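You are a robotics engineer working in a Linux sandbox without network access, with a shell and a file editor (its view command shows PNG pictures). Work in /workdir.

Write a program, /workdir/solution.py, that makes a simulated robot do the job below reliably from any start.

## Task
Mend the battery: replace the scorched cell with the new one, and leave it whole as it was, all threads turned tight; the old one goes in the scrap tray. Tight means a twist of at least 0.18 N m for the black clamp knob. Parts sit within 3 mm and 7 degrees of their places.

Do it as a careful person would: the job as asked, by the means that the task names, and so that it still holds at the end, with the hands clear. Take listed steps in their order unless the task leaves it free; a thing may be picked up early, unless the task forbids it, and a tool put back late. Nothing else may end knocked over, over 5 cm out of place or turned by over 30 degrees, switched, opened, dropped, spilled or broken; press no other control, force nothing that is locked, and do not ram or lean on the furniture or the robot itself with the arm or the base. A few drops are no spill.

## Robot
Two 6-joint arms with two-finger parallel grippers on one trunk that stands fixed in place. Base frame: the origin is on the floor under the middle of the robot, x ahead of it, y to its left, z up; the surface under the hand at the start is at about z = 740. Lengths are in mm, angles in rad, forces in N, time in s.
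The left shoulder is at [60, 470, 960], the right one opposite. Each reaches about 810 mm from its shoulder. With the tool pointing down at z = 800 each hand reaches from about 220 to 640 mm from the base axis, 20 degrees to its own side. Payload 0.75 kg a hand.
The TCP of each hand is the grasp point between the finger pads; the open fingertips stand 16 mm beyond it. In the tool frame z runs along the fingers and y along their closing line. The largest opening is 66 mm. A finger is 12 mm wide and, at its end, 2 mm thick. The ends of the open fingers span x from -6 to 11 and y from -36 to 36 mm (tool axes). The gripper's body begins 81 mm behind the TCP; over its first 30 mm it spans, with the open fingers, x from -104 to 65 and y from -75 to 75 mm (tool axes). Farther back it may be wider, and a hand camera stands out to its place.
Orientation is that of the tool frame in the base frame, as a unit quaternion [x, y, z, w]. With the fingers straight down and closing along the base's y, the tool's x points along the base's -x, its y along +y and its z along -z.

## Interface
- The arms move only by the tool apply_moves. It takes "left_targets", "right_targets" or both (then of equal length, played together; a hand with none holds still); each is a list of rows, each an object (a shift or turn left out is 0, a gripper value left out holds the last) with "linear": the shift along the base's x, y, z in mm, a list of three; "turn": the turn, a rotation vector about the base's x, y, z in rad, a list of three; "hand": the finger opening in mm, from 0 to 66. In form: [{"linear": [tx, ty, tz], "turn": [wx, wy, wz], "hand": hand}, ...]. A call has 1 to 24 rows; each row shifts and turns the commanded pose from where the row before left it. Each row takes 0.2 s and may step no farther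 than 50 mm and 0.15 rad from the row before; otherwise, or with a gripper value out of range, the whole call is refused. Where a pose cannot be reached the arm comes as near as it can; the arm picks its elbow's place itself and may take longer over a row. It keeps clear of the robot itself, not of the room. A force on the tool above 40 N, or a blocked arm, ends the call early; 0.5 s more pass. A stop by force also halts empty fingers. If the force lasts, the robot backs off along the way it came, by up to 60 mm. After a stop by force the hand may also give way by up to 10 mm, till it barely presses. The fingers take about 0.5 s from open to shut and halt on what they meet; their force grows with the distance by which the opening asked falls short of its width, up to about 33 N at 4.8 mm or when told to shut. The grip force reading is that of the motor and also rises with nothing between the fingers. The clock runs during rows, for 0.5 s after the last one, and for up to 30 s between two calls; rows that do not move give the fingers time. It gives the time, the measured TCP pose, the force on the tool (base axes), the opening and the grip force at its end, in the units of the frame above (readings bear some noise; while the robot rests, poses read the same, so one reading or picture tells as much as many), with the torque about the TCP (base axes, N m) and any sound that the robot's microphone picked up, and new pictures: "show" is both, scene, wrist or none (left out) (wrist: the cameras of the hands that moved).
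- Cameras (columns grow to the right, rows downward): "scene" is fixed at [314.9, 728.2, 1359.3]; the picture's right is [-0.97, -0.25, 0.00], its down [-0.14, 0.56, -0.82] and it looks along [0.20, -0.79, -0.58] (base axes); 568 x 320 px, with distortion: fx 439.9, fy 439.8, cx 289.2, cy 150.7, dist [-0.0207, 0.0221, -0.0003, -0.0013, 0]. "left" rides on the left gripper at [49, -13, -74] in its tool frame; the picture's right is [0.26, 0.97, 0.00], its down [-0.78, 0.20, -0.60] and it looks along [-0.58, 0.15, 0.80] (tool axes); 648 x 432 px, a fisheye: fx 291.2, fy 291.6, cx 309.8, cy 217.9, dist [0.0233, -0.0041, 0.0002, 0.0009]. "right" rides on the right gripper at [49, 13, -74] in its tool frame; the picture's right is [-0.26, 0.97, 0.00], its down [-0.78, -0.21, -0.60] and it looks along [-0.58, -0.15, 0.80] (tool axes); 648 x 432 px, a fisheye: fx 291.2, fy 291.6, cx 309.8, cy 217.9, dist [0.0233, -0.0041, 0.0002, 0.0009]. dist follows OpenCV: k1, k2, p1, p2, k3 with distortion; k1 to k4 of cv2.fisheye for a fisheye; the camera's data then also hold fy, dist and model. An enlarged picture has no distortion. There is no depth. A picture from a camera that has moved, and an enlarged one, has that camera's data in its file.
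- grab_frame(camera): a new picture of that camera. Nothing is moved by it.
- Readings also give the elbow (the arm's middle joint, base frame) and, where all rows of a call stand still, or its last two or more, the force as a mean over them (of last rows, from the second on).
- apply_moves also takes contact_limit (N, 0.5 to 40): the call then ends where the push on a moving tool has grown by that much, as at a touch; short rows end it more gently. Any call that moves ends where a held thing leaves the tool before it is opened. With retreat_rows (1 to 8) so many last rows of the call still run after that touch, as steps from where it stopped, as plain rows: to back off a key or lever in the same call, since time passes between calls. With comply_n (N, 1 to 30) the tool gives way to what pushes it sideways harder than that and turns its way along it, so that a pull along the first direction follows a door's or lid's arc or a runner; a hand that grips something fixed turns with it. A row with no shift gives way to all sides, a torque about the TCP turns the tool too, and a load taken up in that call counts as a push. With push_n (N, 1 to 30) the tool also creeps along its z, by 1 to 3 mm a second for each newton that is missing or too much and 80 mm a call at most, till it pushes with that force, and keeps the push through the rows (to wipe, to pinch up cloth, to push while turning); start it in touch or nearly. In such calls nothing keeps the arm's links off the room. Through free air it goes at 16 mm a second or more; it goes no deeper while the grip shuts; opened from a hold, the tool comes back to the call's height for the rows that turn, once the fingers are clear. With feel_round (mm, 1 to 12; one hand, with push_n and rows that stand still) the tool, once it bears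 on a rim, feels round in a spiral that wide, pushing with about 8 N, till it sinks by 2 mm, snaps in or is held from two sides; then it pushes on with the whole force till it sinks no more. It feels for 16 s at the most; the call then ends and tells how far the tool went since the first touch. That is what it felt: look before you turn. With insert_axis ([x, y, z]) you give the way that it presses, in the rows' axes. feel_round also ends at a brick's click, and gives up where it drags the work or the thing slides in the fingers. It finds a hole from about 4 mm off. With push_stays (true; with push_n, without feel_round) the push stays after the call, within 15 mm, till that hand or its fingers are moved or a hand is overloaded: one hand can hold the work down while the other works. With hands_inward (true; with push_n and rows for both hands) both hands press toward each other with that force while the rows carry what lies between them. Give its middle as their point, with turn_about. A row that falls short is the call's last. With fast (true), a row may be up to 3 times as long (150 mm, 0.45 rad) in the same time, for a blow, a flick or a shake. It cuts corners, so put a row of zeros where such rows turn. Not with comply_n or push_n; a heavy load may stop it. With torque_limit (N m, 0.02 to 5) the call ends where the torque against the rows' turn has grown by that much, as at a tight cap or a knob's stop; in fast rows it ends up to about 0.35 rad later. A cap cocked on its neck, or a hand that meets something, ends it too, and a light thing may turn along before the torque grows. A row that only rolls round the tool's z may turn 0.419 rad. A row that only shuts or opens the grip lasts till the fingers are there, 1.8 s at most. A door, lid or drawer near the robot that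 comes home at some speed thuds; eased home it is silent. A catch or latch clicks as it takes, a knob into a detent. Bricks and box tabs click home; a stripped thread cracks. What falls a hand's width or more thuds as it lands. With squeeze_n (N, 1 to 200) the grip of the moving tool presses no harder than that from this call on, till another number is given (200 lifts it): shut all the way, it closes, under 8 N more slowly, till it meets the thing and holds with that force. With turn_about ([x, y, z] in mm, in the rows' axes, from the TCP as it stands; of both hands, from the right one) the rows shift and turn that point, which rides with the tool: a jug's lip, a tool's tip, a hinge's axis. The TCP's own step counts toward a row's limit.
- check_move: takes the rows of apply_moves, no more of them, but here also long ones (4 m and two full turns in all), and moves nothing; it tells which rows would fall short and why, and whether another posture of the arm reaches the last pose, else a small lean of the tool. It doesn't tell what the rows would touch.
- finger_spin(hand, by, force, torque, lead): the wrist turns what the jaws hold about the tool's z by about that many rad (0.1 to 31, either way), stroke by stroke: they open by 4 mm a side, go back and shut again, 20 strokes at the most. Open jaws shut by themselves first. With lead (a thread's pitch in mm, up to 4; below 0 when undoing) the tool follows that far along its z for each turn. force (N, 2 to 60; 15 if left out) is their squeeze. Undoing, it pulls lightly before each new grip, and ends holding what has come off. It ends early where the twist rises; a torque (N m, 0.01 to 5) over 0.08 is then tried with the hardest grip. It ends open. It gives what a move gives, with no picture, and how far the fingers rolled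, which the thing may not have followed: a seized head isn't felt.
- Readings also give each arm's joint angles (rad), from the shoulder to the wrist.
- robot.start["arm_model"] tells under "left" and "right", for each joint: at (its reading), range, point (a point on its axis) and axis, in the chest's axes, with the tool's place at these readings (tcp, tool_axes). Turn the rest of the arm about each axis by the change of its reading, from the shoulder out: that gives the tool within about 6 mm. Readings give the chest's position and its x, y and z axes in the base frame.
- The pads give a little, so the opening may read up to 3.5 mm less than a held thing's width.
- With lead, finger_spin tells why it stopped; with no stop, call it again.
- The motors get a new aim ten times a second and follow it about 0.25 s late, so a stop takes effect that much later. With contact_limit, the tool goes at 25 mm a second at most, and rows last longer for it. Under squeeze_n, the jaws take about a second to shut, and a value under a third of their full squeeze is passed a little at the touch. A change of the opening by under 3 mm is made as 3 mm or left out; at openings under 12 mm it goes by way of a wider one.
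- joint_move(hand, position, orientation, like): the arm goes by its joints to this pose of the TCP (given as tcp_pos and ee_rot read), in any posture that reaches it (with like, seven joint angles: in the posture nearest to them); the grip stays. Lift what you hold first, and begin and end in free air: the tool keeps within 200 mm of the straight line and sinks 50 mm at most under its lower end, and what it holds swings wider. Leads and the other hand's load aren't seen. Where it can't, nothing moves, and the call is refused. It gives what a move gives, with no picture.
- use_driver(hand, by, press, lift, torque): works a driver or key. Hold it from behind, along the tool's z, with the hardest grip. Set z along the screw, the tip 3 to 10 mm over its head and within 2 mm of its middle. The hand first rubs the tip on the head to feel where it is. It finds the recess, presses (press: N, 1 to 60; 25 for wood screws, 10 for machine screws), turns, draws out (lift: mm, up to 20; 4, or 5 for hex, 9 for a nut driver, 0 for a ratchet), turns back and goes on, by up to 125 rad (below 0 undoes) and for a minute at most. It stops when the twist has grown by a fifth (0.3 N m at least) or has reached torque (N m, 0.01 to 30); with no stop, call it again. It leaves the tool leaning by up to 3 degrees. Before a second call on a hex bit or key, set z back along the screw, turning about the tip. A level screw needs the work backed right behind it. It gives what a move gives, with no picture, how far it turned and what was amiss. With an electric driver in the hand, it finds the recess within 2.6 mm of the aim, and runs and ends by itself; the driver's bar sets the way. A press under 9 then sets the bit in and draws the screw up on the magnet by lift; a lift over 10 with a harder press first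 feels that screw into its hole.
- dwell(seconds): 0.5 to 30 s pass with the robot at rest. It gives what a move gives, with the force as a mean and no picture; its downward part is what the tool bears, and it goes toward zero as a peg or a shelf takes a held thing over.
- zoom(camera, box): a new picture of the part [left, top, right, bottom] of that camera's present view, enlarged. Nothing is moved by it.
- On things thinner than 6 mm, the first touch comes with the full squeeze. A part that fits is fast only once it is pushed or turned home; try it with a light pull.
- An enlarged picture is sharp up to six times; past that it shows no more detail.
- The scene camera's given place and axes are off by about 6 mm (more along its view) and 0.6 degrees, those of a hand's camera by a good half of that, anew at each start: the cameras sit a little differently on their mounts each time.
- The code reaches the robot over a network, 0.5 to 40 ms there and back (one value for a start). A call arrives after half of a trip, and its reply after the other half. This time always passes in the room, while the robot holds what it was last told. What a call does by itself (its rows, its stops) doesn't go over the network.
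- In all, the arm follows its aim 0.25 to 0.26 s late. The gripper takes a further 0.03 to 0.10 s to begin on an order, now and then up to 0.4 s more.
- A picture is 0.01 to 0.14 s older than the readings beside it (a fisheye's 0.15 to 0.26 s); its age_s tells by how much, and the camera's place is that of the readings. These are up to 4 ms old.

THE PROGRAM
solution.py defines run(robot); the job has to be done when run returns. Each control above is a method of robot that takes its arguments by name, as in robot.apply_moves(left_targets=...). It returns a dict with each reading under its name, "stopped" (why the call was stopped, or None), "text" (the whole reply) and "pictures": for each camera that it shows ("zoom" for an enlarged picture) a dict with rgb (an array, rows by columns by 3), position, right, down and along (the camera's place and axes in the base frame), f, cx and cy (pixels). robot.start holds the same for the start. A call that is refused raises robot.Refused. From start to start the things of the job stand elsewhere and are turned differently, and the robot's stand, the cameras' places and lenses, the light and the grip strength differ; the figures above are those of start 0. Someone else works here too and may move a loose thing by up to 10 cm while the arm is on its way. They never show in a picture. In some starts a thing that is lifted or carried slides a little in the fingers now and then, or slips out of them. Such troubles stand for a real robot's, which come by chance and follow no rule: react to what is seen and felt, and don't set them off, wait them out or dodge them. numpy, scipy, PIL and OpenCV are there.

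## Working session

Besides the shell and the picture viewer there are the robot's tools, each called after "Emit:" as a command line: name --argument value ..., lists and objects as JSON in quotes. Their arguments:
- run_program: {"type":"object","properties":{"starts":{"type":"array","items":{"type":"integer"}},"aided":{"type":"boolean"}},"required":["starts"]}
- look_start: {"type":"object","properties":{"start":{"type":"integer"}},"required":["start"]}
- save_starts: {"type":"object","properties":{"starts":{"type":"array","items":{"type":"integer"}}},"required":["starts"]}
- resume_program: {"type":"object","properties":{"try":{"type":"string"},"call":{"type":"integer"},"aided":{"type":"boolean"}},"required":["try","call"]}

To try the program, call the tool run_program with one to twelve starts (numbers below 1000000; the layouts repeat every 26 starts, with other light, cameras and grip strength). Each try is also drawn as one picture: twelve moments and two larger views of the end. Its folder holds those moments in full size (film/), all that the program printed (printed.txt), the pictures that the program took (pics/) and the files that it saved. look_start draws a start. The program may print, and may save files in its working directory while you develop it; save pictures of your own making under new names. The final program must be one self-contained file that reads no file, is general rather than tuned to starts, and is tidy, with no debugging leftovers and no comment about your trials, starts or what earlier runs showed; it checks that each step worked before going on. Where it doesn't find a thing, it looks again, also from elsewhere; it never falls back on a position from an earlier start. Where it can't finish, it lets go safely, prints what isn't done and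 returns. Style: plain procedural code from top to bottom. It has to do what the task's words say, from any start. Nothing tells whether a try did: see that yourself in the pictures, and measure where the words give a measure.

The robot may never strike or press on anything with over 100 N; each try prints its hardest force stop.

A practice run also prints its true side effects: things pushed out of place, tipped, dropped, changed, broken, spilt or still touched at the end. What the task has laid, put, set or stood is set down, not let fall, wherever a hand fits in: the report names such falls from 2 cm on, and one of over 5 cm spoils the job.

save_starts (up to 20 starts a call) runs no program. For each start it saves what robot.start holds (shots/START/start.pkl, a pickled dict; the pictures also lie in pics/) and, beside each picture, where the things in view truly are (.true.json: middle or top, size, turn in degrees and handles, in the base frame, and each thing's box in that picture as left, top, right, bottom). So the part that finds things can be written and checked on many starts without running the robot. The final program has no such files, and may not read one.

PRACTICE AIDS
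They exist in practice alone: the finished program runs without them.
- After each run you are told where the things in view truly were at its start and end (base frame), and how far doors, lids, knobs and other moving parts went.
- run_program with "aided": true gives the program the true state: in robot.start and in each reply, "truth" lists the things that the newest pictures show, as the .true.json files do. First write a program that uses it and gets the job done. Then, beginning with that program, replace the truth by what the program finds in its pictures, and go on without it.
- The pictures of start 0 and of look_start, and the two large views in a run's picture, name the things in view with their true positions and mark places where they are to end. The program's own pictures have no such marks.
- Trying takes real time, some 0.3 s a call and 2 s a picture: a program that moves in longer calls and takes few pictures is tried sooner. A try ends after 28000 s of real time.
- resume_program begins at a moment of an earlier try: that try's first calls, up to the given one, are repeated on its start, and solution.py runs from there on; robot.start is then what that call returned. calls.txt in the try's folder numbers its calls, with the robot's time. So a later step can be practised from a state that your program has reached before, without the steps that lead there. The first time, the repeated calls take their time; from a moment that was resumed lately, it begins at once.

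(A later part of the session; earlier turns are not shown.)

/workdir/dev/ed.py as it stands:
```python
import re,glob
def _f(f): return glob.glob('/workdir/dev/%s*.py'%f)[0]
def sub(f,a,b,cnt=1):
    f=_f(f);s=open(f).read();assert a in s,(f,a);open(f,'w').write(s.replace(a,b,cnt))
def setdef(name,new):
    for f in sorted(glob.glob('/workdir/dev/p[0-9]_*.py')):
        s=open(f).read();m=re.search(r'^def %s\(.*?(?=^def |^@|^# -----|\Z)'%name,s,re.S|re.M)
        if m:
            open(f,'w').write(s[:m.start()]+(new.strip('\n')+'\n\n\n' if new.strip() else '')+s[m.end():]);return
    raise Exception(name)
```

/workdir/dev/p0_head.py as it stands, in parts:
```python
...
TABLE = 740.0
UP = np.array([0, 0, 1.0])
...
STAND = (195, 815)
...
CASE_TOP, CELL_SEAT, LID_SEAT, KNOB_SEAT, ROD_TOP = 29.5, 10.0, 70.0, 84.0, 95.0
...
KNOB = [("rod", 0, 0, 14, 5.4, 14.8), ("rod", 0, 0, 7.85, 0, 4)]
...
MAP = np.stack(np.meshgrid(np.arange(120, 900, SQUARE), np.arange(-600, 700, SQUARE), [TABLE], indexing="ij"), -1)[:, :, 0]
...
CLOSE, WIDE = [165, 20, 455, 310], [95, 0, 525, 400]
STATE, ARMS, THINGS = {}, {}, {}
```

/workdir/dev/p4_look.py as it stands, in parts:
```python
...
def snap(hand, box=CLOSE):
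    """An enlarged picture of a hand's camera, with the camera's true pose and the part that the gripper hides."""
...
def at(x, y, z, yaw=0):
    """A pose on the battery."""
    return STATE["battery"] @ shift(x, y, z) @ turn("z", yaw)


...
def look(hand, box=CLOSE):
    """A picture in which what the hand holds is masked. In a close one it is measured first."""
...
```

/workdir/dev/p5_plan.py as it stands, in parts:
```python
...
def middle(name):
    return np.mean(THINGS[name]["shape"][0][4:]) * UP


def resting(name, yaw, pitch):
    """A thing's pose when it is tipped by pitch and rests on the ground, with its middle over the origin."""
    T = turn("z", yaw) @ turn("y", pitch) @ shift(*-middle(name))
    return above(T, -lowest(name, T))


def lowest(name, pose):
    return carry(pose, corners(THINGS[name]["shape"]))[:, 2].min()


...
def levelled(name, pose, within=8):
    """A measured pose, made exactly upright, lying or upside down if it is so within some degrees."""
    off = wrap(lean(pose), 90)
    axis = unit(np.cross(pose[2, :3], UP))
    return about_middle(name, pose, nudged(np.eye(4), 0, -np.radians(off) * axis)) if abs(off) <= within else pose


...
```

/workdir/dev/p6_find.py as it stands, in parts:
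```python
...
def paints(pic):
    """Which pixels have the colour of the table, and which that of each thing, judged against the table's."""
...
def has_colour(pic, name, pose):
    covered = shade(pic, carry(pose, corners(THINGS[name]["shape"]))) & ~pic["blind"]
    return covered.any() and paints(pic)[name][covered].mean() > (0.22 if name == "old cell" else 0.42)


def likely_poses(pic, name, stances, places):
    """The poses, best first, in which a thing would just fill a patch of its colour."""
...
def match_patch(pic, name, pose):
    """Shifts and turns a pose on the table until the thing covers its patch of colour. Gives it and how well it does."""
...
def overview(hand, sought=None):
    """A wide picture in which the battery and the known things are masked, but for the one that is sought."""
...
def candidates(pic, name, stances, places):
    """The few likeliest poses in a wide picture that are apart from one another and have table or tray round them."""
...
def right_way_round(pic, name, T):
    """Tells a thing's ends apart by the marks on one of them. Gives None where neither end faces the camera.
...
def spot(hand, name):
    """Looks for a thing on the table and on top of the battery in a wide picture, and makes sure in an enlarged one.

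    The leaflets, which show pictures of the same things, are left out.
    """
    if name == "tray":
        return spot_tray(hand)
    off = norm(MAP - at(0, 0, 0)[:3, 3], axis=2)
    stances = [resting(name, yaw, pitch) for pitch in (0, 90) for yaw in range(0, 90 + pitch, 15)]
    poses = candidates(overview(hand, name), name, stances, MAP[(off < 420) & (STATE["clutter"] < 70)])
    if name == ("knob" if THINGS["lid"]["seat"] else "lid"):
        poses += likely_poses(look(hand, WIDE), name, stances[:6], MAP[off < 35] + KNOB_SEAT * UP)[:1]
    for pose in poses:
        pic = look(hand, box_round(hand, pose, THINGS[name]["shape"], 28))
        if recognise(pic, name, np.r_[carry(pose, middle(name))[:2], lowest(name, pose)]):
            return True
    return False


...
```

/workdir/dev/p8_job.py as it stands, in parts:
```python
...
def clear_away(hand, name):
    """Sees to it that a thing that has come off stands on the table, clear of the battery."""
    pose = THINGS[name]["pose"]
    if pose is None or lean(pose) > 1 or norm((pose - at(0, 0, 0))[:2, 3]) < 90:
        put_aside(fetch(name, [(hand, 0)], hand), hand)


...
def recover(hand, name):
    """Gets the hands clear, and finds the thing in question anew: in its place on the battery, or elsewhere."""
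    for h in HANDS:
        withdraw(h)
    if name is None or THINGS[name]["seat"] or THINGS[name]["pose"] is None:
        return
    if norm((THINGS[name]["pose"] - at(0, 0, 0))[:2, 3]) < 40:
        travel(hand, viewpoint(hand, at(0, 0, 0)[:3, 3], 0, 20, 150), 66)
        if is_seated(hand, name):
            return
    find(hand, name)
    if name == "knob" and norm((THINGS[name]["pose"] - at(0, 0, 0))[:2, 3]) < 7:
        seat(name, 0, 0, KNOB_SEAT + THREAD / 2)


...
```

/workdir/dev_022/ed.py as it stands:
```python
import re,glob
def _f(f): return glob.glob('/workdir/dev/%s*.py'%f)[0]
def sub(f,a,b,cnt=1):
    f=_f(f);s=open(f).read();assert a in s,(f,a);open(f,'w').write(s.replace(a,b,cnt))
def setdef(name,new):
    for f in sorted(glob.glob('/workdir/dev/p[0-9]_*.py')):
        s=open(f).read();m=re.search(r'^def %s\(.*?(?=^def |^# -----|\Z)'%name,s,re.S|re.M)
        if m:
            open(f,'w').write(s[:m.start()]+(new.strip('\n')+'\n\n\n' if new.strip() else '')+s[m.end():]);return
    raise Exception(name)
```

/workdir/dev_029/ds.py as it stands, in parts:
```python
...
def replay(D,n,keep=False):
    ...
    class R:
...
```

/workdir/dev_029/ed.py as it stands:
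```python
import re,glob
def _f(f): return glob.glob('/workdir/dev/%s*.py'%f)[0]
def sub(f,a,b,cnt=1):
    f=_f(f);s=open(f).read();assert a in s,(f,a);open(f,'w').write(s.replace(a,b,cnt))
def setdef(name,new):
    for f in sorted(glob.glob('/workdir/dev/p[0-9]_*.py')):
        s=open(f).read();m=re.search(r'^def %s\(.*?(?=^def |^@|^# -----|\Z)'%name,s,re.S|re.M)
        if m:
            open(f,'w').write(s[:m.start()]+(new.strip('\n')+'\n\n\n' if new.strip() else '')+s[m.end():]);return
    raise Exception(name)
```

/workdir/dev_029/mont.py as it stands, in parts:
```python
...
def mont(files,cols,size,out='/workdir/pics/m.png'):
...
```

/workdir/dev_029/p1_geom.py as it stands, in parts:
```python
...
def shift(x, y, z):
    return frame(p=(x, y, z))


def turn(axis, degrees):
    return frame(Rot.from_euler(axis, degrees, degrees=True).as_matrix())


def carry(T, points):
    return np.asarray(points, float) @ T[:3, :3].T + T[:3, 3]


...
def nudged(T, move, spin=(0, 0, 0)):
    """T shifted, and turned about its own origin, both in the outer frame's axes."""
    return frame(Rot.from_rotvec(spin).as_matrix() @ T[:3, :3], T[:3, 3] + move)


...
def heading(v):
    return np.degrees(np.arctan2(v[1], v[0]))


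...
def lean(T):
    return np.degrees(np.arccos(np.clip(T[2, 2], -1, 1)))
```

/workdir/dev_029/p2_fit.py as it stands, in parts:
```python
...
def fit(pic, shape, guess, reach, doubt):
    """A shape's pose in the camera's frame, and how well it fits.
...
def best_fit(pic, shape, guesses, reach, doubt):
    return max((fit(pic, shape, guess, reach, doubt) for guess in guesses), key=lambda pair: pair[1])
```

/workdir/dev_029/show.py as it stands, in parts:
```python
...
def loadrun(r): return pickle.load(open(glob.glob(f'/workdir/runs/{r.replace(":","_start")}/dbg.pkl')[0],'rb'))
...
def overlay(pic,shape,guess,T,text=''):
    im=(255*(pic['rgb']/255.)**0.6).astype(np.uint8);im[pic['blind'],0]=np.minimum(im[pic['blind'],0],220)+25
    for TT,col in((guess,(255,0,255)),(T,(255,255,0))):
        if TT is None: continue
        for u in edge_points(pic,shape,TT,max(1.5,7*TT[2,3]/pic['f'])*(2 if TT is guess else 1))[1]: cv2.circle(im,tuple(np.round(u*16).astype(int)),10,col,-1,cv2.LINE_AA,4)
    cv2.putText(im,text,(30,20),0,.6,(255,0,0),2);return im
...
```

View /workdir/pics/m.png

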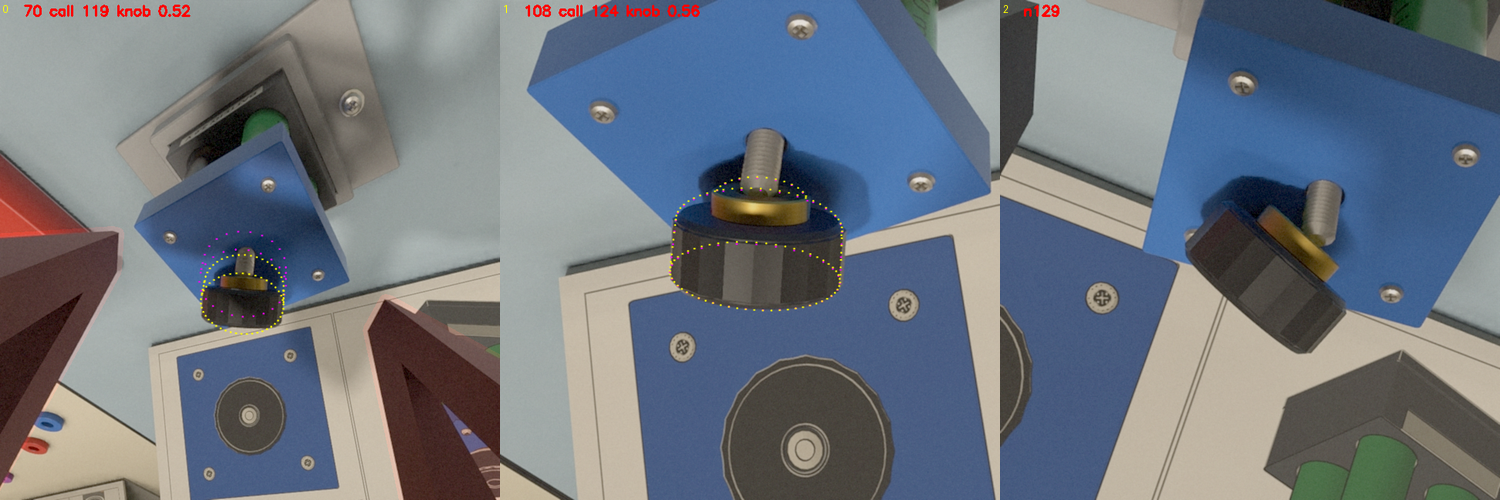

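```bash
cd /workdir/dev && cat > t17.py <<'E'
from ds import *
D=loadrun('034:74');ims=[]
for n in (124,129,134,139,145):
    h,s=replay(D,n);pic=snap(h);C=inv(pic['pose']);c=np.array([478,50,837.])-[470,55,740]+at(0,0,0)[:3,3]
    t0=time.time();R=[]
    for pitch in (30,50,70):
        for yaw in range(0,360,30):
            T=nudged(turn('z',yaw)@turn('y',pitch)@shift(0,0,-8),c)
            T,sh=fit(pic,KNOB,C@T,10,(12,12,0.01));R.append((sh,T))
    R.sort(key=lambda r:-r[0])
    print(n,round(time.time()-t0,1),[(round(sh,2),round(lean(pic['pose']@T)),round(heading((pic['pose']@T)[:3,2]))) for sh,T in R[:5]])
    im=overlay(pic,KNOB,None,R[0][1],str(n));m=paints(pic)['knob'];im[m,1]=150;ims.append(im)
mont(ims,5,340)
E
python3 t17.py | sed 's/np.float64//g'
```

```text
124 1.0 [((0.57), 49, -32), ((0.45), 69, -33), ((0.44), 29, 125), ((0.43), 31, -27), ((0.42), 28, 32)]
129 1.0 [((0.69), 51, -35), ((0.45), 67, -28), ((0.42), 28, -61), ((0.37), 50, -148), ((0.37), 28, -83)]
134 0.9 [((0.69), 48, -31), ((0.39), 32, -7), ((0.37), 45, 149), ((0.37), 50, -149), ((0.37), 32, -117)]
139 0.9 [((0.57), 50, -35), ((0.47), 49, -128), ((0.44), 66, -120), ((0.43), 69, -28), ((0.43), 47, 88)]
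145 1.0 [((0.77), 51, -33), ((0.43), 34, 33), ((0.42), 66, 92), ((0.41), 34, 0), ((0.41), 56, 121)]
```

View /workdir/pics/m.png

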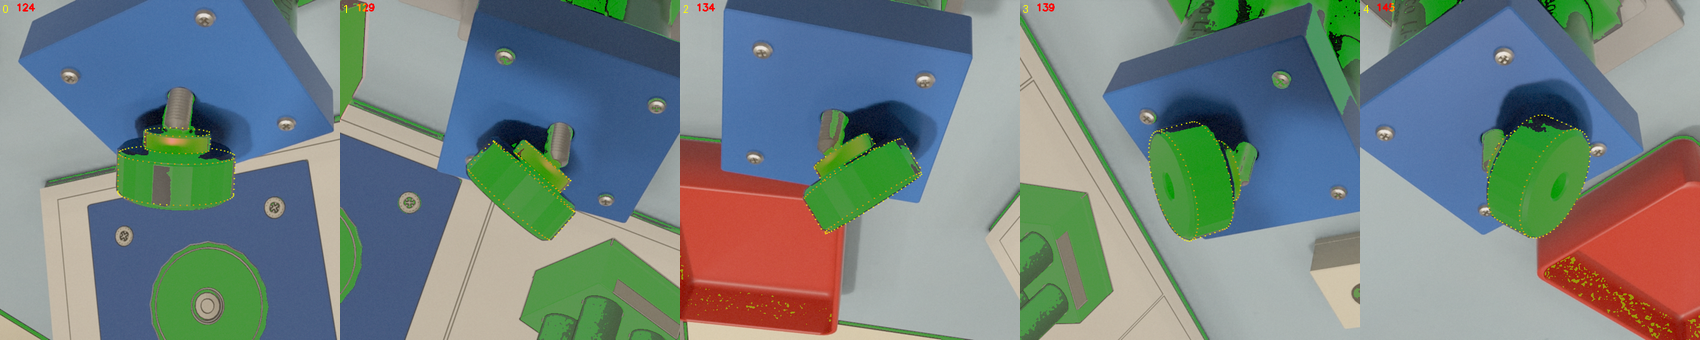

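```bash
cd /workdir/dev && python3 - <<'E'
from ed import *
setdef('recognise','''def believe(pic, name, T):
    """Notes a fitted pose if the thing has its colour there, and something to rest on. Tells whether it did."""
    pose, eye = levelled(name, pic["pose"] @ T), pic["pose"][:3, 3]
    height = lowest(name, pose) - TABLE
    on_battery = norm((carry(pose, middle(name)) - at(0, 0, 0)[:3, 3])[:2]) < 32
    if not (-10 < height < (100 if on_battery else 32) and has_colour(pic, name, pose)):
        return False
    sink = height / (eye[2] - TABLE) if height < 8 else 0
    THINGS[name]["pose"] = nudged(pose, sink * (pose[:3, 3] - eye))
    return True


def recognise(pic, name, position):
    """Measures a thing that stands, lies or leans near a position. Tells whether it is there.

    On top of the battery nothing else can be taken for it, so there every stance is tried and a poorer fit will do.
    """
    shape, spin = THINGS[name]["shape"], 6 if name == "lid" else 0.01
    places = position + np.array(list(product(range(-21, 22, 3), range(-21, 22, 3), [0])))
    for pitches, doubt in (([0], 2), ([90], 6), ([12, 25, 45, 65, 78], 12)):
        stances = [resting(name, yaw, pitch) for pitch in pitches
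                   for yaw in range(0, {0: 90 if name == "lid" else 1, 90: 180}.get(pitch, 360), 10)]
        guesses = {}
        for pose in likely_poses(pic, name, stances, places):
            guesses.setdefault(pose[:3, :3].tobytes(), pose)
        guesses = [inv(pic["pose"]) @ match_patch(pic, name, pose)[0] for pose in list(guesses.values())[:doubt]]
        if not guesses:
            continue
        T, share = best_fit(pic, shape[:1], guesses, 10, (12, doubt, spin))
        T = right_way_round(pic, name, T) if share > 0.6 else None
        if T is None:
            continue
        T, share = fit(pic, shape, T, 2, (12, doubt, spin))
        if share > 0.78 and believe(pic, name, T):
            return True
    if position[2] < TABLE + LID_SEAT:
        return False
    stances = [resting(name, yaw, pitch) for pitch in range(0, 181, 18) for yaw in range(0, 360, 30)]
    T, share = best_fit(pic, shape, [inv(pic["pose"]) @ nudged(T, position) for T in stances], 14, (12, 12, 3 * spin))
    return share > 0.66 and believe(pic, name, T)
''')
sub('p6','''    poses = candidates(overview(hand, name), name, stances, MAP[(off < 420) & (STATE["clutter"] < 70)])
''','''    places = MAP[(off < 420) & (MAP[..., 0] > STAND[0]) & (STATE["clutter"] < 70)]
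    poses = candidates(overview(hand, name), name, stances, places)
''')
sub('p8','''    if name == "knob" and norm((THINGS[name]["pose"] - at(0, 0, 0))[:2, 3]) < 7:
''','''    pose = THINGS[name]["pose"]
    if name == "knob" and lean(pose) < 15 and norm((pose - at(0, 0, 0))[:2, 3]) < 7:
''')
E
cat > t17.py <<'E'
from ds import *
D=loadrun('034:74')
for n in (124,129,134,139,140,144,145):
    h,s=replay(D,n-2);pic=look(h,WIDE);off=norm(MAP - at(0, 0, 0)[:3, 3], axis=2)
    m=max(k for k in D['snaps'] if k<n and list(D['snaps'][k]['box'])==WIDE);h,s=replay(D,m)
    pose=likely_poses(look(h,WIDE),'knob',[resting('knob',0,0)],MAP[off < 35] + KNOB_SEAT * UP)[0]
    h,s=replay(D,n);t0=time.time()
    r=recognise(snap(h),'knob',np.r_[carry(pose, middle('knob'))[:2], lowest('knob', pose)]);P=THINGS['knob']['pose']
    print(n,pose[:3,3]-at(0,0,0)[:3,3],r,carry(inv(at(0,0,0))@P,(0,0,8)),round(lean(P)),round(heading(P[:3,2])),round(time.time()-t0,1))
E
python3 t17.py
```

```text
124 [ 17.96 -11.49  84.  ] False [ 0.  0. 95.] 0 0 4.2
129 [12.96 -6.49 84.  ] False [ 0.  0. 95.] 0 0 4.5
134 [  7.96 -11.49  84.  ] False [ 0.  0. 95.] 0 0 4.5
139 [12.96 -1.49 84.  ] False [ 0.  0. 95.] 0 0 4.5Traceback (most recent call last):
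  File "/workdir/dev/t17.py", line 7, in <module>
    h,s=replay(D,n);t0=time.time()
        ~~~~~~^^^^^
  File "/workdir/dev/ds.py", line 12, in replay
    s=D['snaps'][n];h=s['hand'];p=picture(D,n)
      ~~~~~~~~~~^^^
KeyError: 140
```

```bash
cd /workdir/dev && sed -i 's/(124,129,134,139,140,144,145)/(124,129,134,139,145)/' t17.py && cat >> t17.py <<'E'
    pic=snap(h);position=np.r_[carry(pose, middle('knob'))[:2], lowest('knob', pose)]
    R=sorted([fit(pic,KNOB,inv(pic["pose"]) @ nudged(resting('knob',yaw,pitch), position),14,(12,12,0.03)) for pitch in range(0, 181, 18) for yaw in range(0, 360, 30)],key=lambda r:-r[1])
    R2=[fit(pic,KNOB,T,3,(12,12,.03)) for T,_ in R[:8]]
    for Q in (R,R2): print('    ',[(round(float(sh),2),round(lean(pic['pose']@T)),round(heading((pic['pose']@T)[:3,2]))) for T,sh in Q[:8]],pic['f']/R[0][0][2,3])
E
python3 t17.py
```

```text
124 [ 17.96 -11.49  84.  ] False [ 0.  0. 95.] 0 0 4.2
     [(0.63, 54, -34), (0.51, 36, -29), (0.48, 124, 148), (0.48, 18, -7), (0.47, 20, -23), (0.46, 87, 91), (0.45, 19, 56), (0.45, 33, 153)] 7.760507770374463
     [(0.7, 54, -35), (0.5, 36, -29), (0.61, 125, 146), (0.51, 16, -14), (0.49, 19, -22), (0.48, 87, 90), (0.46, 19, 56), (0.45, 32, 154)] 7.760507770374463
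129 [12.96 -6.49 84.  ] False [ 0.  0. 95.] 0 0 4.6
     [(0.63, 93, -94), (0.6, 53, -33), (0.55, 126, 148), (0.55, 87, 86), (0.44, 38, -33), (0.4, 20, -37), (0.4, 33, -85), (0.39, 20, -98)] 6.947825365254852
     [(0.64, 93, -94), (0.6, 54, -33), (0.55, 126, 148), (0.56, 87, 86), (0.44, 39, -32), (0.39, 20, -37), (0.38, 32, -84), (0.39, 20, -99)] 6.947825365254852
134 [  7.96 -11.49  84.  ] False [ 0.  0. 95.] 0 0 5.0
     [(0.52, 53, -31), (0.43, 15, -69), (0.4, 95, 124), (0.4, 127, 150), (0.39, 86, 89), (0.39, 89, -178), (0.38, 104, 178), (0.37, 39, 70)] 7.9158092006850005
     [(0.53, 52, -30), (0.45, 15, -70), (0.41, 96, 123), (0.67, 128, 147), (0.4, 83, 90), (0.58, 87, -176), (0.4, 104, 178), (0.39, 40, 75)] 7.9158092006850005
139 [12.96 -1.49 84.  ] False [ 0.  0. 95.] 0 0 4.9
     [(0.49, 128, 177), (0.48, 1, -147), (0.48, 50, -9), (0.47, 19, -132), (0.47, 107, 152), (0.47, 1, -142), (0.47, 1, -144), (0.47, 1, -153)] 6.951635836052951
     [(0.5, 128, 177), (0.48, 1, -95), (0.49, 51, -10), (0.49, 18, -131), (0.47, 107, 152), (0.48, 1, -111), (0.49, 0, -150), (0.46, 1, -164)] 6.951635836052951
145 [  2.96 -11.49  84.  ] True [  8.38  -4.97 100.35] 51 -32 5.2
     [(0.72, 51, -32), (0.5, 2, 46), (0.49, 2, 49), (0.49, 1, 68), (0.48, 0, 85), (0.48, 1, 70), (0.48, 1, 72), (0.48, 2, 53)] 7.706535188129471
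     [(0.77, 51, -33), (0.49, 2, 54), (0.49, 2, 56), (0.49, 2, 48), (0.5, 2, 50), (0.5, 2, 52), (0.49, 2, 57), (0.49, 2, 58)] 7.706535188129471
```

```bash
cd /workdir && ls && ls dev && wc -l dev/p*.py && python3 dev/mk.py && wc solution.py && cat dev/mk.py
```

```text
dev
dev_013
dev_017
dev_018
dev_022
dev_029
pics
runs
shots
solution.py
start0
tr.py
an12.py
an12b.py
an12c.py
an12d.py
an12e.py
an12f.py
an12g.py
an12h.py
an18.py
an18b.py
an24.py
an24b.py
an24c.py
an24d.py
an31.py
base.py
dbg.py
dims.py
ds.py
ed.py
fish.py
head.py
keys.py
lay.py
ld.py
lg
mk.py
mont.py
old_p7_job.txt
p0_head.py
p1_geom.py
p2_fit.py
p3_arm.py
p4_look.py
p5_plan.py
p6_find.py
p7_take.py
p8_job.py
pl.py
plot.py
sc.py
show.py
sm
sm2
t1.py
t10.py
t11.py
t12.py
t13.py
t14.py
t15.py
t16.py
t16b.py
t17.py
t2.py
t3.py
t4.py
t5.py
t6.py
t7.py
t8.py
t9.py
vis0.py
x1.py
x10.py
x11.py
x2.py
x3.py
x4.py
x5.py
x6.py
x7.py
x8.py
x9.py
   57 dev/p0_head.py
   64 dev/p1_geom.py
  180 dev/p2_fit.py
  310 dev/p3_arm.py
  127 dev/p4_look.py
  206 dev/p5_plan.py
  363 dev/p6_find.py
  173 dev/p7_take.py
  360 dev/p8_job.py
   15 dev/pl.py
   13 dev/plot.py
 1868 total
1913 lines
 1913 11043 86367 solution.py
"""mk.py x5 [run:start call] : builds solution.py"""
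import sys,glob,pickle,base64,zlib
src=''.join(open(f).read() for f in sorted(glob.glob('/workdir/dev/p[0-9]_*.py')))
a=sys.argv[1:]
if a[:1]!=['final']:
    if a and ':' not in a[0]: src+='\n\n'+open(f'/workdir/dev/{a.pop(0)}.py').read()
    if a:
        D=pickle.load(open(f'/workdir/runs/{a[0].replace(":","_start")}/dbg.pkl','rb'))
        if int(a[1]) not in D['marks']: sys.exit(str(list(D['marks'])))
        src+='''
import base64,zlib,pickle
def restore(robot):
    s,a,t,tr=pickle.loads(zlib.decompress(base64.b64decode(%r)))
    STATE.update(s,robot=robot,now=robot.start);ARMS.update(a);THINGS.update(t);DBG['truth'].update(tr)
'''%base64.b64encode(zlib.compress(D['marks'][int(a[1])]))
    src+=open('/workdir/dev/dbg.py').read()
open('/workdir/solution.py','w').write(src.rstrip('\n')+'\n');compile(src,'s','exec');print(src.count('\n'),'lines')
```

```bash
cd /workdir && cat dev/p8_job.py
```

```text
# ---------------------------------------------------------------- the steps of the job

def knob_height(hand):
    """Sees the knob on the rod, and gives how far it is above its seat."""
    pic = sight_battery(hand)
    if not sight(pic, "knob", 5, 3):
        THINGS["knob"]["seat"] = None
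        raise RuntimeError("the knob isn't on the rod")
    x, y, z = (inv(at(0, 0, 0)) @ THINGS["knob"]["pose"])[:3, 3]
    eye = (inv(at(0, 0, z + 12)) @ pic["pose"])[:3, 3]
    height = np.clip(z - 0.7 * eye[2] * np.dot([x, y], eye[:2]) / np.dot(eye[:2], eye[:2]) - KNOB_SEAT, 0, THREAD + 5)
    seat("knob", 0, 0, KNOB_SEAT + height)
    return height


def knob_grasp(hand, wound):
    return standing(THINGS["knob"]["pose"][:3, 3], outward(hand, at(0, 0, 0)) + np.degrees(wound)) @ grasp("knob", 0)


def reach_knob(hand, wound):
    """Brings the open fingers round the knob, with the wrist wound up by so many rad."""
    if not is_at(hand, knob_grasp(hand, wound), 6, 9, 12):
        travel(hand, above(knob_grasp(hand, wound), 42), THINGS["knob"]["open"])
        sight_battery(hand)
        go_exactly(hand, above(knob_grasp(hand, wound), 20), 2, 3)
        knob_height(hand)
    if not is_at(hand, within_reach(hand, knob_grasp(hand, wound)), 1.8, 2.3, 1.5):
        go_exactly(hand, knob_grasp(hand, wound), 0.9, 1.5)


def twist_knob(hand, angle, pace=0.41, **options):
    """Turns the gripped knob. Gives how far, whether it was stopped, and the twist read at the end.

    A stop lets the arm sag, so it is propped up again.
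    """
    command, before = ARMS[hand]["command"], joints(hand)[6]
    stopped = roll(hand, angle, pace, **options)
    twist = abs(STATE["now"][hand + "_moment"][2])
    if stopped:
        angle = np.sign(angle) * max(abs(joints(hand)[6] - before), 0.01)
        command_anew(hand, command @ turn("z", -np.degrees(angle)))
    return angle, bool(stopped), twist


def stroke(hand, angle, **options):
    """Grips the knob, turns it, lets go and winds back. Gives whether it was stopped, and the twist."""
    reach_knob(hand, -np.sign(angle) * STROKE / 2)
    close_on(hand, "knob")
    angle, stopped, twist = twist_knob(hand, angle, **options)
    set_fingers(hand, THINGS["knob"]["open"])
    if height_over(hand, knob_grasp(hand, 0)) < -3.5:
        rise(hand, 4)
    roll(hand, -angle)
    return stopped, twist


def clear_away(hand, name):
    """Sees to it that a thing that has come off stands on the table, clear of the battery."""
    pose = THINGS[name]["pose"]
    if pose is None or lean(pose) > 1 or norm((pose - at(0, 0, 0))[:2, 3]) < 90:
        put_aside(fetch(name, [(hand, 0)], hand), hand)


def lid_level(hand):
    """The height at which the lid is seen, with no correction of the arm."""
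    seen = sight(look(hand), "lid", 8, 5)
    level = THINGS["lid"]["pose"][2, 3]
    seat("lid", 0, 0, LID_SEAT)
    return level if seen else np.nan


def lift_knob(hand):
    """Gives the knob a last stroke and tries it with a short lift. If the battery comes along, it is put back."""
    reach_knob(hand, -STROKE / 2)
    pose = standing(THINGS["knob"]["pose"][:3, 3], heading(tool(hand)[:3, 1]) - 90)
    take(hand, "knob", pose)
    angle, _, _ = twist_knob(hand, STROKE, pace=0.3, torque_limit=SNUG)
    before = lid_level(hand)
    rise(hand, 7)
    if lid_level(hand) - before < 2.5:
        sight_battery(hand)
        rise(hand, 15)
    else:
        insert(hand, standing(pose[:3, 3], heading(tip(hand)[:3, 0])), ROD_TOP - KNOB_SEAT - THREAD)
        let_go(hand)
        seat("knob", 0, 0, KNOB_SEAT + THREAD)
        roll(hand, -angle)


def remove_knob(hand):
    """Unscrews the knob until both the count of strokes and its height say that one more will free it."""
    while THINGS["knob"]["seat"]:
        if STATE["strokes"] > 30:
            raise RuntimeError("the knob doesn't come loose")
        turns = (STATE["strokes"] + 1) * STROKE / (2 * np.pi)
        if turns > THREAD and (THINGS["knob"]["seat"][2] > KNOB_SEAT + THREAD - 1.8 or turns > THREAD + 2):
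            lift_knob(hand)
        else:
            stroke(hand, STROKE)
            knob_height(hand)
        STATE["strokes"] += 1
    clear_away(hand, "knob")


def lid_pose(hand):
    """The lid's place, turned to the side of the battery that suits the arm best."""
    return at(0, 0, LID_SEAT, 90 * round((outward(hand, at(0, 0, 0)) - heading(at(0, 0, 0)[:3, 0])) / 91))


def remove_lid(hand):
    if THINGS["lid"]["seat"]:
        goal = lid_pose(hand) @ grasp("lid", 0)
        travel(hand, above(goal, 45), THINGS["lid"]["open"])
        sight_battery(hand)
        go_exactly(hand, above(goal, 22), 2, 3)
        sight_battery(hand)
        go_exactly(hand, above(goal, 14), 1.2, 2)
        go_exactly(hand, goal, 0.8, 1)
        take(hand, "lid", lid_pose(hand))
        rise(hand, 9)
        sight_battery(hand)
        rise(hand, 28)
    clear_away(hand, "lid")


def corner_way():
    """The direction from the rod to the scorched cell's socket."""
    return unit(at(*STATE["socket"], 0)[:3, 3] - at(0, 0, 0)[:3, 3])


def socket_pose(hand):
    """That socket, turned so that the fingers pass between the other cells."""
    yaw = heading(-corner_way())
    return standing(at(*STATE["socket"], CELL_SEAT)[:3, 3], yaw + 180 * (abs(wrap(yaw - outward(hand, at(0, 0, 0)))) > 125))


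def tray_spot(hand):
    """The place in the tray that is nearest to an arm and well clear of the walls."""
    tray = THINGS["tray"]["pose"]
    room = np.array(TRAY[0][3]) - 27
    return carry(tray, (*np.clip(carry(inv(tray), ARMS[hand]["shoulder"])[:2], -room, room), TRAY_FLOOR))


def tray_grasps():
    """The hands and tilts with which a cell can be stood in the tray, the easiest first."""
    heights, options = skyline(8, ["tray", "old cell"]), []
    for hand, tilt in product(HANDS, range(0, 56, 5)):
        cost, _ = easiest(hand, "old cell", frame(p=tray_spot(hand) + 20 * UP), grasp("old cell", tilt), heights)
        options.append((cost + tilt / 80, hand, tilt))
    return [(hand, tilt) for cost, hand, tilt in sorted(options) if cost <= max(0.9, min(options)[0])]


def remove_cell(hand):
    if "socket" not in STATE:
        find_scorched(hand)
    if THINGS["tray"]["pose"] is None:
        find(hand, "tray")
    if THINGS["old cell"]["seat"]:
        pose = socket_pose(hand)
        tilts = [tilt for h, tilt in tray_grasps()
                 if h == hand and tilt <= 25 and awkward(hand, above(pose, 50) @ grasp("old cell", tilt)) < 0.6]
        goal = pose @ grasp("old cell", tilts[0] if tilts else 0)
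        travel(hand, above(goal, 60), THINGS["old cell"]["open"])
        sight_battery(hand)
        go_exactly(hand, above(goal, 38), 2, 3)
        sight_battery(hand)
        go_exactly(hand, above(goal, 28), 1, 3)
        go_exactly(hand, above(goal, 12), 1, 3)
        go_exactly(hand, goal, 0.7, 1.5)
        take(hand, "old cell", pose)
        rise(hand, 10)
        sight_battery(hand)
        rise(hand, 18)
        rise(hand, 20, 20 * corner_way())


def is_scrapped():
    cell = THINGS["old cell"]["pose"]
    return cell is not None and (np.abs(carry(inv(THINGS["tray"]["pose"]) @ cell, (0, 0, 32))[:2]) < TRAY[0][3]).all()


def scrap_cell(hand):
    remove_cell(hand)
    for _ in range(6):
        if is_scrapped():
            return
        holder = fetch("old cell", tray_grasps(), hand)
        for height in (70, 42):
            position = tray_spot(holder)
            _, goal = easiest(holder, "old cell", frame(p=position), inv(ARMS[holder]["grip"]), skyline(8, ["tray"]))
            travel(holder, above(goal, height))
            look(holder)
            if not spot_tray(holder):
                find(holder, "tray")
                break
            if norm(tray_spot(holder) - position) > height / 3:
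                break
        else:
            goal[:3, 3] = tray_spot(holder)
            go_exactly(holder, above(goal, 34), 5, 5, 2)
            set_down(holder, goal)
    raise RuntimeError("the scorched cell isn't in the tray")


def fit_cell(hand):
    if not THINGS["new cell"]["seat"]:
        fetch("new cell", [(hand, 0)], hand)
        travel(hand, nudged(socket_pose(hand), 50 * UP + 20 * corner_way()))
        insert(hand, socket_pose(hand), CASE_TOP - CELL_SEAT)
        let_go(hand)
        rise(hand, 40, 8 * corner_way())
        if not is_seated(hand, "new cell"):
            raise RuntimeError("the new cell doesn't sit in its socket")


def fit_lid(hand):
    if not THINGS["lid"]["seat"]:
        fetch("lid", [(hand, 0)], hand)
        travel(hand, above(lid_pose(hand), 55))
        insert(hand, lid_pose(hand), ROD_TOP - LID_SEAT)
        let_go(hand)
        rise(hand, 35)
        if not is_seated(hand, "lid"):
            raise RuntimeError("the lid doesn't sit on the cells")


def fit_knob(hand):
    if not THINGS["knob"]["seat"]:
        fetch("knob", [(hand, 0)], hand)
        pose = standing(at(0, 0, KNOB_SEAT + THREAD)[:3, 3], outward(hand, at(0, 0, 0)))
        travel(hand, above(pose, 35))
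        insert(hand, pose, ROD_TOP - KNOB_SEAT - THREAD)
        roll(hand, -STROKE / 2, 0.2)
        let_go(hand)
        seat("knob", 0, 0, KNOB_SEAT + THREAD)
        roll(hand, STROKE)
        knob_height(hand)


def tighten_knob(hand):
    """Runs the knob down until it is felt to bear, then turns on in short strokes and measures the twist.

    The twist of the free strokes is the wrist's own friction, which doesn't count.
    """
    fit_knob(hand)
    free = [0.1]
    for _ in range(20):
        stopped, twist = stroke(hand, -STROKE, pace=0.3, torque_limit=SNUG)
        if knob_height(hand) < THREAD / 2 and stopped:
            break
        if not stopped:
            free.append(twist)
    else:
        raise RuntimeError("the knob doesn't run down its thread")
    twists = []
    for _ in range(8):
        stopped, twist = stroke(hand, -0.4, pace=0.025, torque_limit=2 * TIGHT)
        knob_height(hand)
        twists.append(2 * TIGHT if stopped else twist - np.median(free))
        if sum(twist > 1.15 * TIGHT for twist in twists) >= 4:
            return
    if max(twists) < TIGHT:
        raise RuntimeError("the knob doesn't get tight")


def check_scrap(hand):
    """Sees that the scorched cell is still in the tray, and otherwise puts it there again."""
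    withdraw(hand)
    find(hand, "tray")
    if not (is_scrapped() and has_colour(look(hand, WIDE), "old cell", THINGS["old cell"]["pose"])):
        find(hand, "old cell")
        scrap_cell(hand)


# ---------------------------------------------------------------- the job, and its mishaps

def withdraw(hand):
    """Takes a hand straight up from what it is near."""
    if not ARMS[hand]["holds"] and opening(hand) < 63:
        set_fingers(hand, min(opening(hand) + 8, 66))
    if tool(hand)[2, 3] < TABLE + 150:
        rise(hand, 40)


def recover(hand, name):
    """Gets the hands clear, and finds the thing in question anew: in its place on the battery, or elsewhere."""
    for h in HANDS:
        withdraw(h)
    if name is None or THINGS[name]["seat"] or THINGS[name]["pose"] is None:
        return
    if norm((THINGS[name]["pose"] - at(0, 0, 0))[:2, 3]) < 40:
        travel(hand, viewpoint(hand, at(0, 0, 0)[:3, 3], 0, 20, 150), 66)
        if is_seated(hand, name):
            return
    find(hand, name)
    pose = THINGS[name]["pose"]
    if name == "knob" and lean(pose) < 15 and norm((pose - at(0, 0, 0))[:2, 3]) < 7:
        seat(name, 0, 0, KNOB_SEAT + THREAD / 2)


def attempt(step, hand, name=None):
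    """Does a step that handles a thing, and takes it up again after a mishap. Tells whether it got done."""
    for count in range(7):
        try:
            if count:
                recover(hand, name)
            step(hand)
            return True
        except (RuntimeError, STATE["robot"].Refused) as mishap:
            print(f"Mishap: {mishap}.")
    return False


def leave(hand):
    """Puts down what a hand still holds, if need be on what is right below it, and takes the hand out of the way."""
    withdraw(hand)
    if ARMS[hand]["holds"]:
        with suppress(RuntimeError):
            put_aside(hand, hand)
    if ARMS[hand]["holds"]:
        lower(hand, above(tip(hand), TABLE - lowest(ARMS[hand]["holds"], tip(hand))))
        let_go(hand)
        withdraw(hand)
    if not ARMS[hand]["parked"]:
        park(hand)


def set_up(robot):
    STATE.clear()
    STATE.update(robot=robot, now=robot.start, strokes=0, clutter=np.zeros(MAP.shape[:2]),
                 bare=(np.abs(MAP[..., :2] - (400, 100)) < (200, 300)).all(2))
    for hand in HANDS:
        set_up_arm(hand)
    seats = {"lid": (0, 0, LID_SEAT), "knob": (0, 0, KNOB_SEAT)}
    seats.update({name: (x, y, CELL_SEAT) for name, (x, y) in zip(CELLS, SOCKETS)})
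    for name, (shape, height, width, gap) in PARTS.items():
        THINGS[name] = {"shape": shape, "grasp": height, "width": width, "open": gap, "pose": None, "seat": seats.get(name)}


def run(robot):
    set_up(robot)
    steps = [(survey, None, "looking the table over"),
             (remove_knob, "knob", "taking the knob off"),
             (remove_lid, "lid", "taking the lid off"),
             (scrap_cell, "old cell", "putting the scorched cell in the scrap tray"),
             (fit_cell, "new cell", "putting the new cell in"),
             (fit_lid, "lid", "putting the lid on"),
             (tighten_knob, "knob", "screwing the knob tight"),
             (check_scrap, None, "making sure that the scorched cell is still in the tray")]
    if attempt(find_battery, "left"):
        hand = min(HANDS, key=lambda h: norm(at(0, 0, 0)[:3, 3] - ARMS[h]["shoulder"]))
        while steps and attempt(steps[0][0], hand, steps[0][1]):
            steps.pop(0)
    undone = [words for _, _, words in steps]
    for hand in sorted(HANDS, key=lambda h: ARMS[h]["parked"]):
        if not attempt(leave, hand):
            undone.append(f"taking the {hand} hand out of the way")
    print(f"Not done: {'; '.join(undone)}." if undone else "The battery is mended.")
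```

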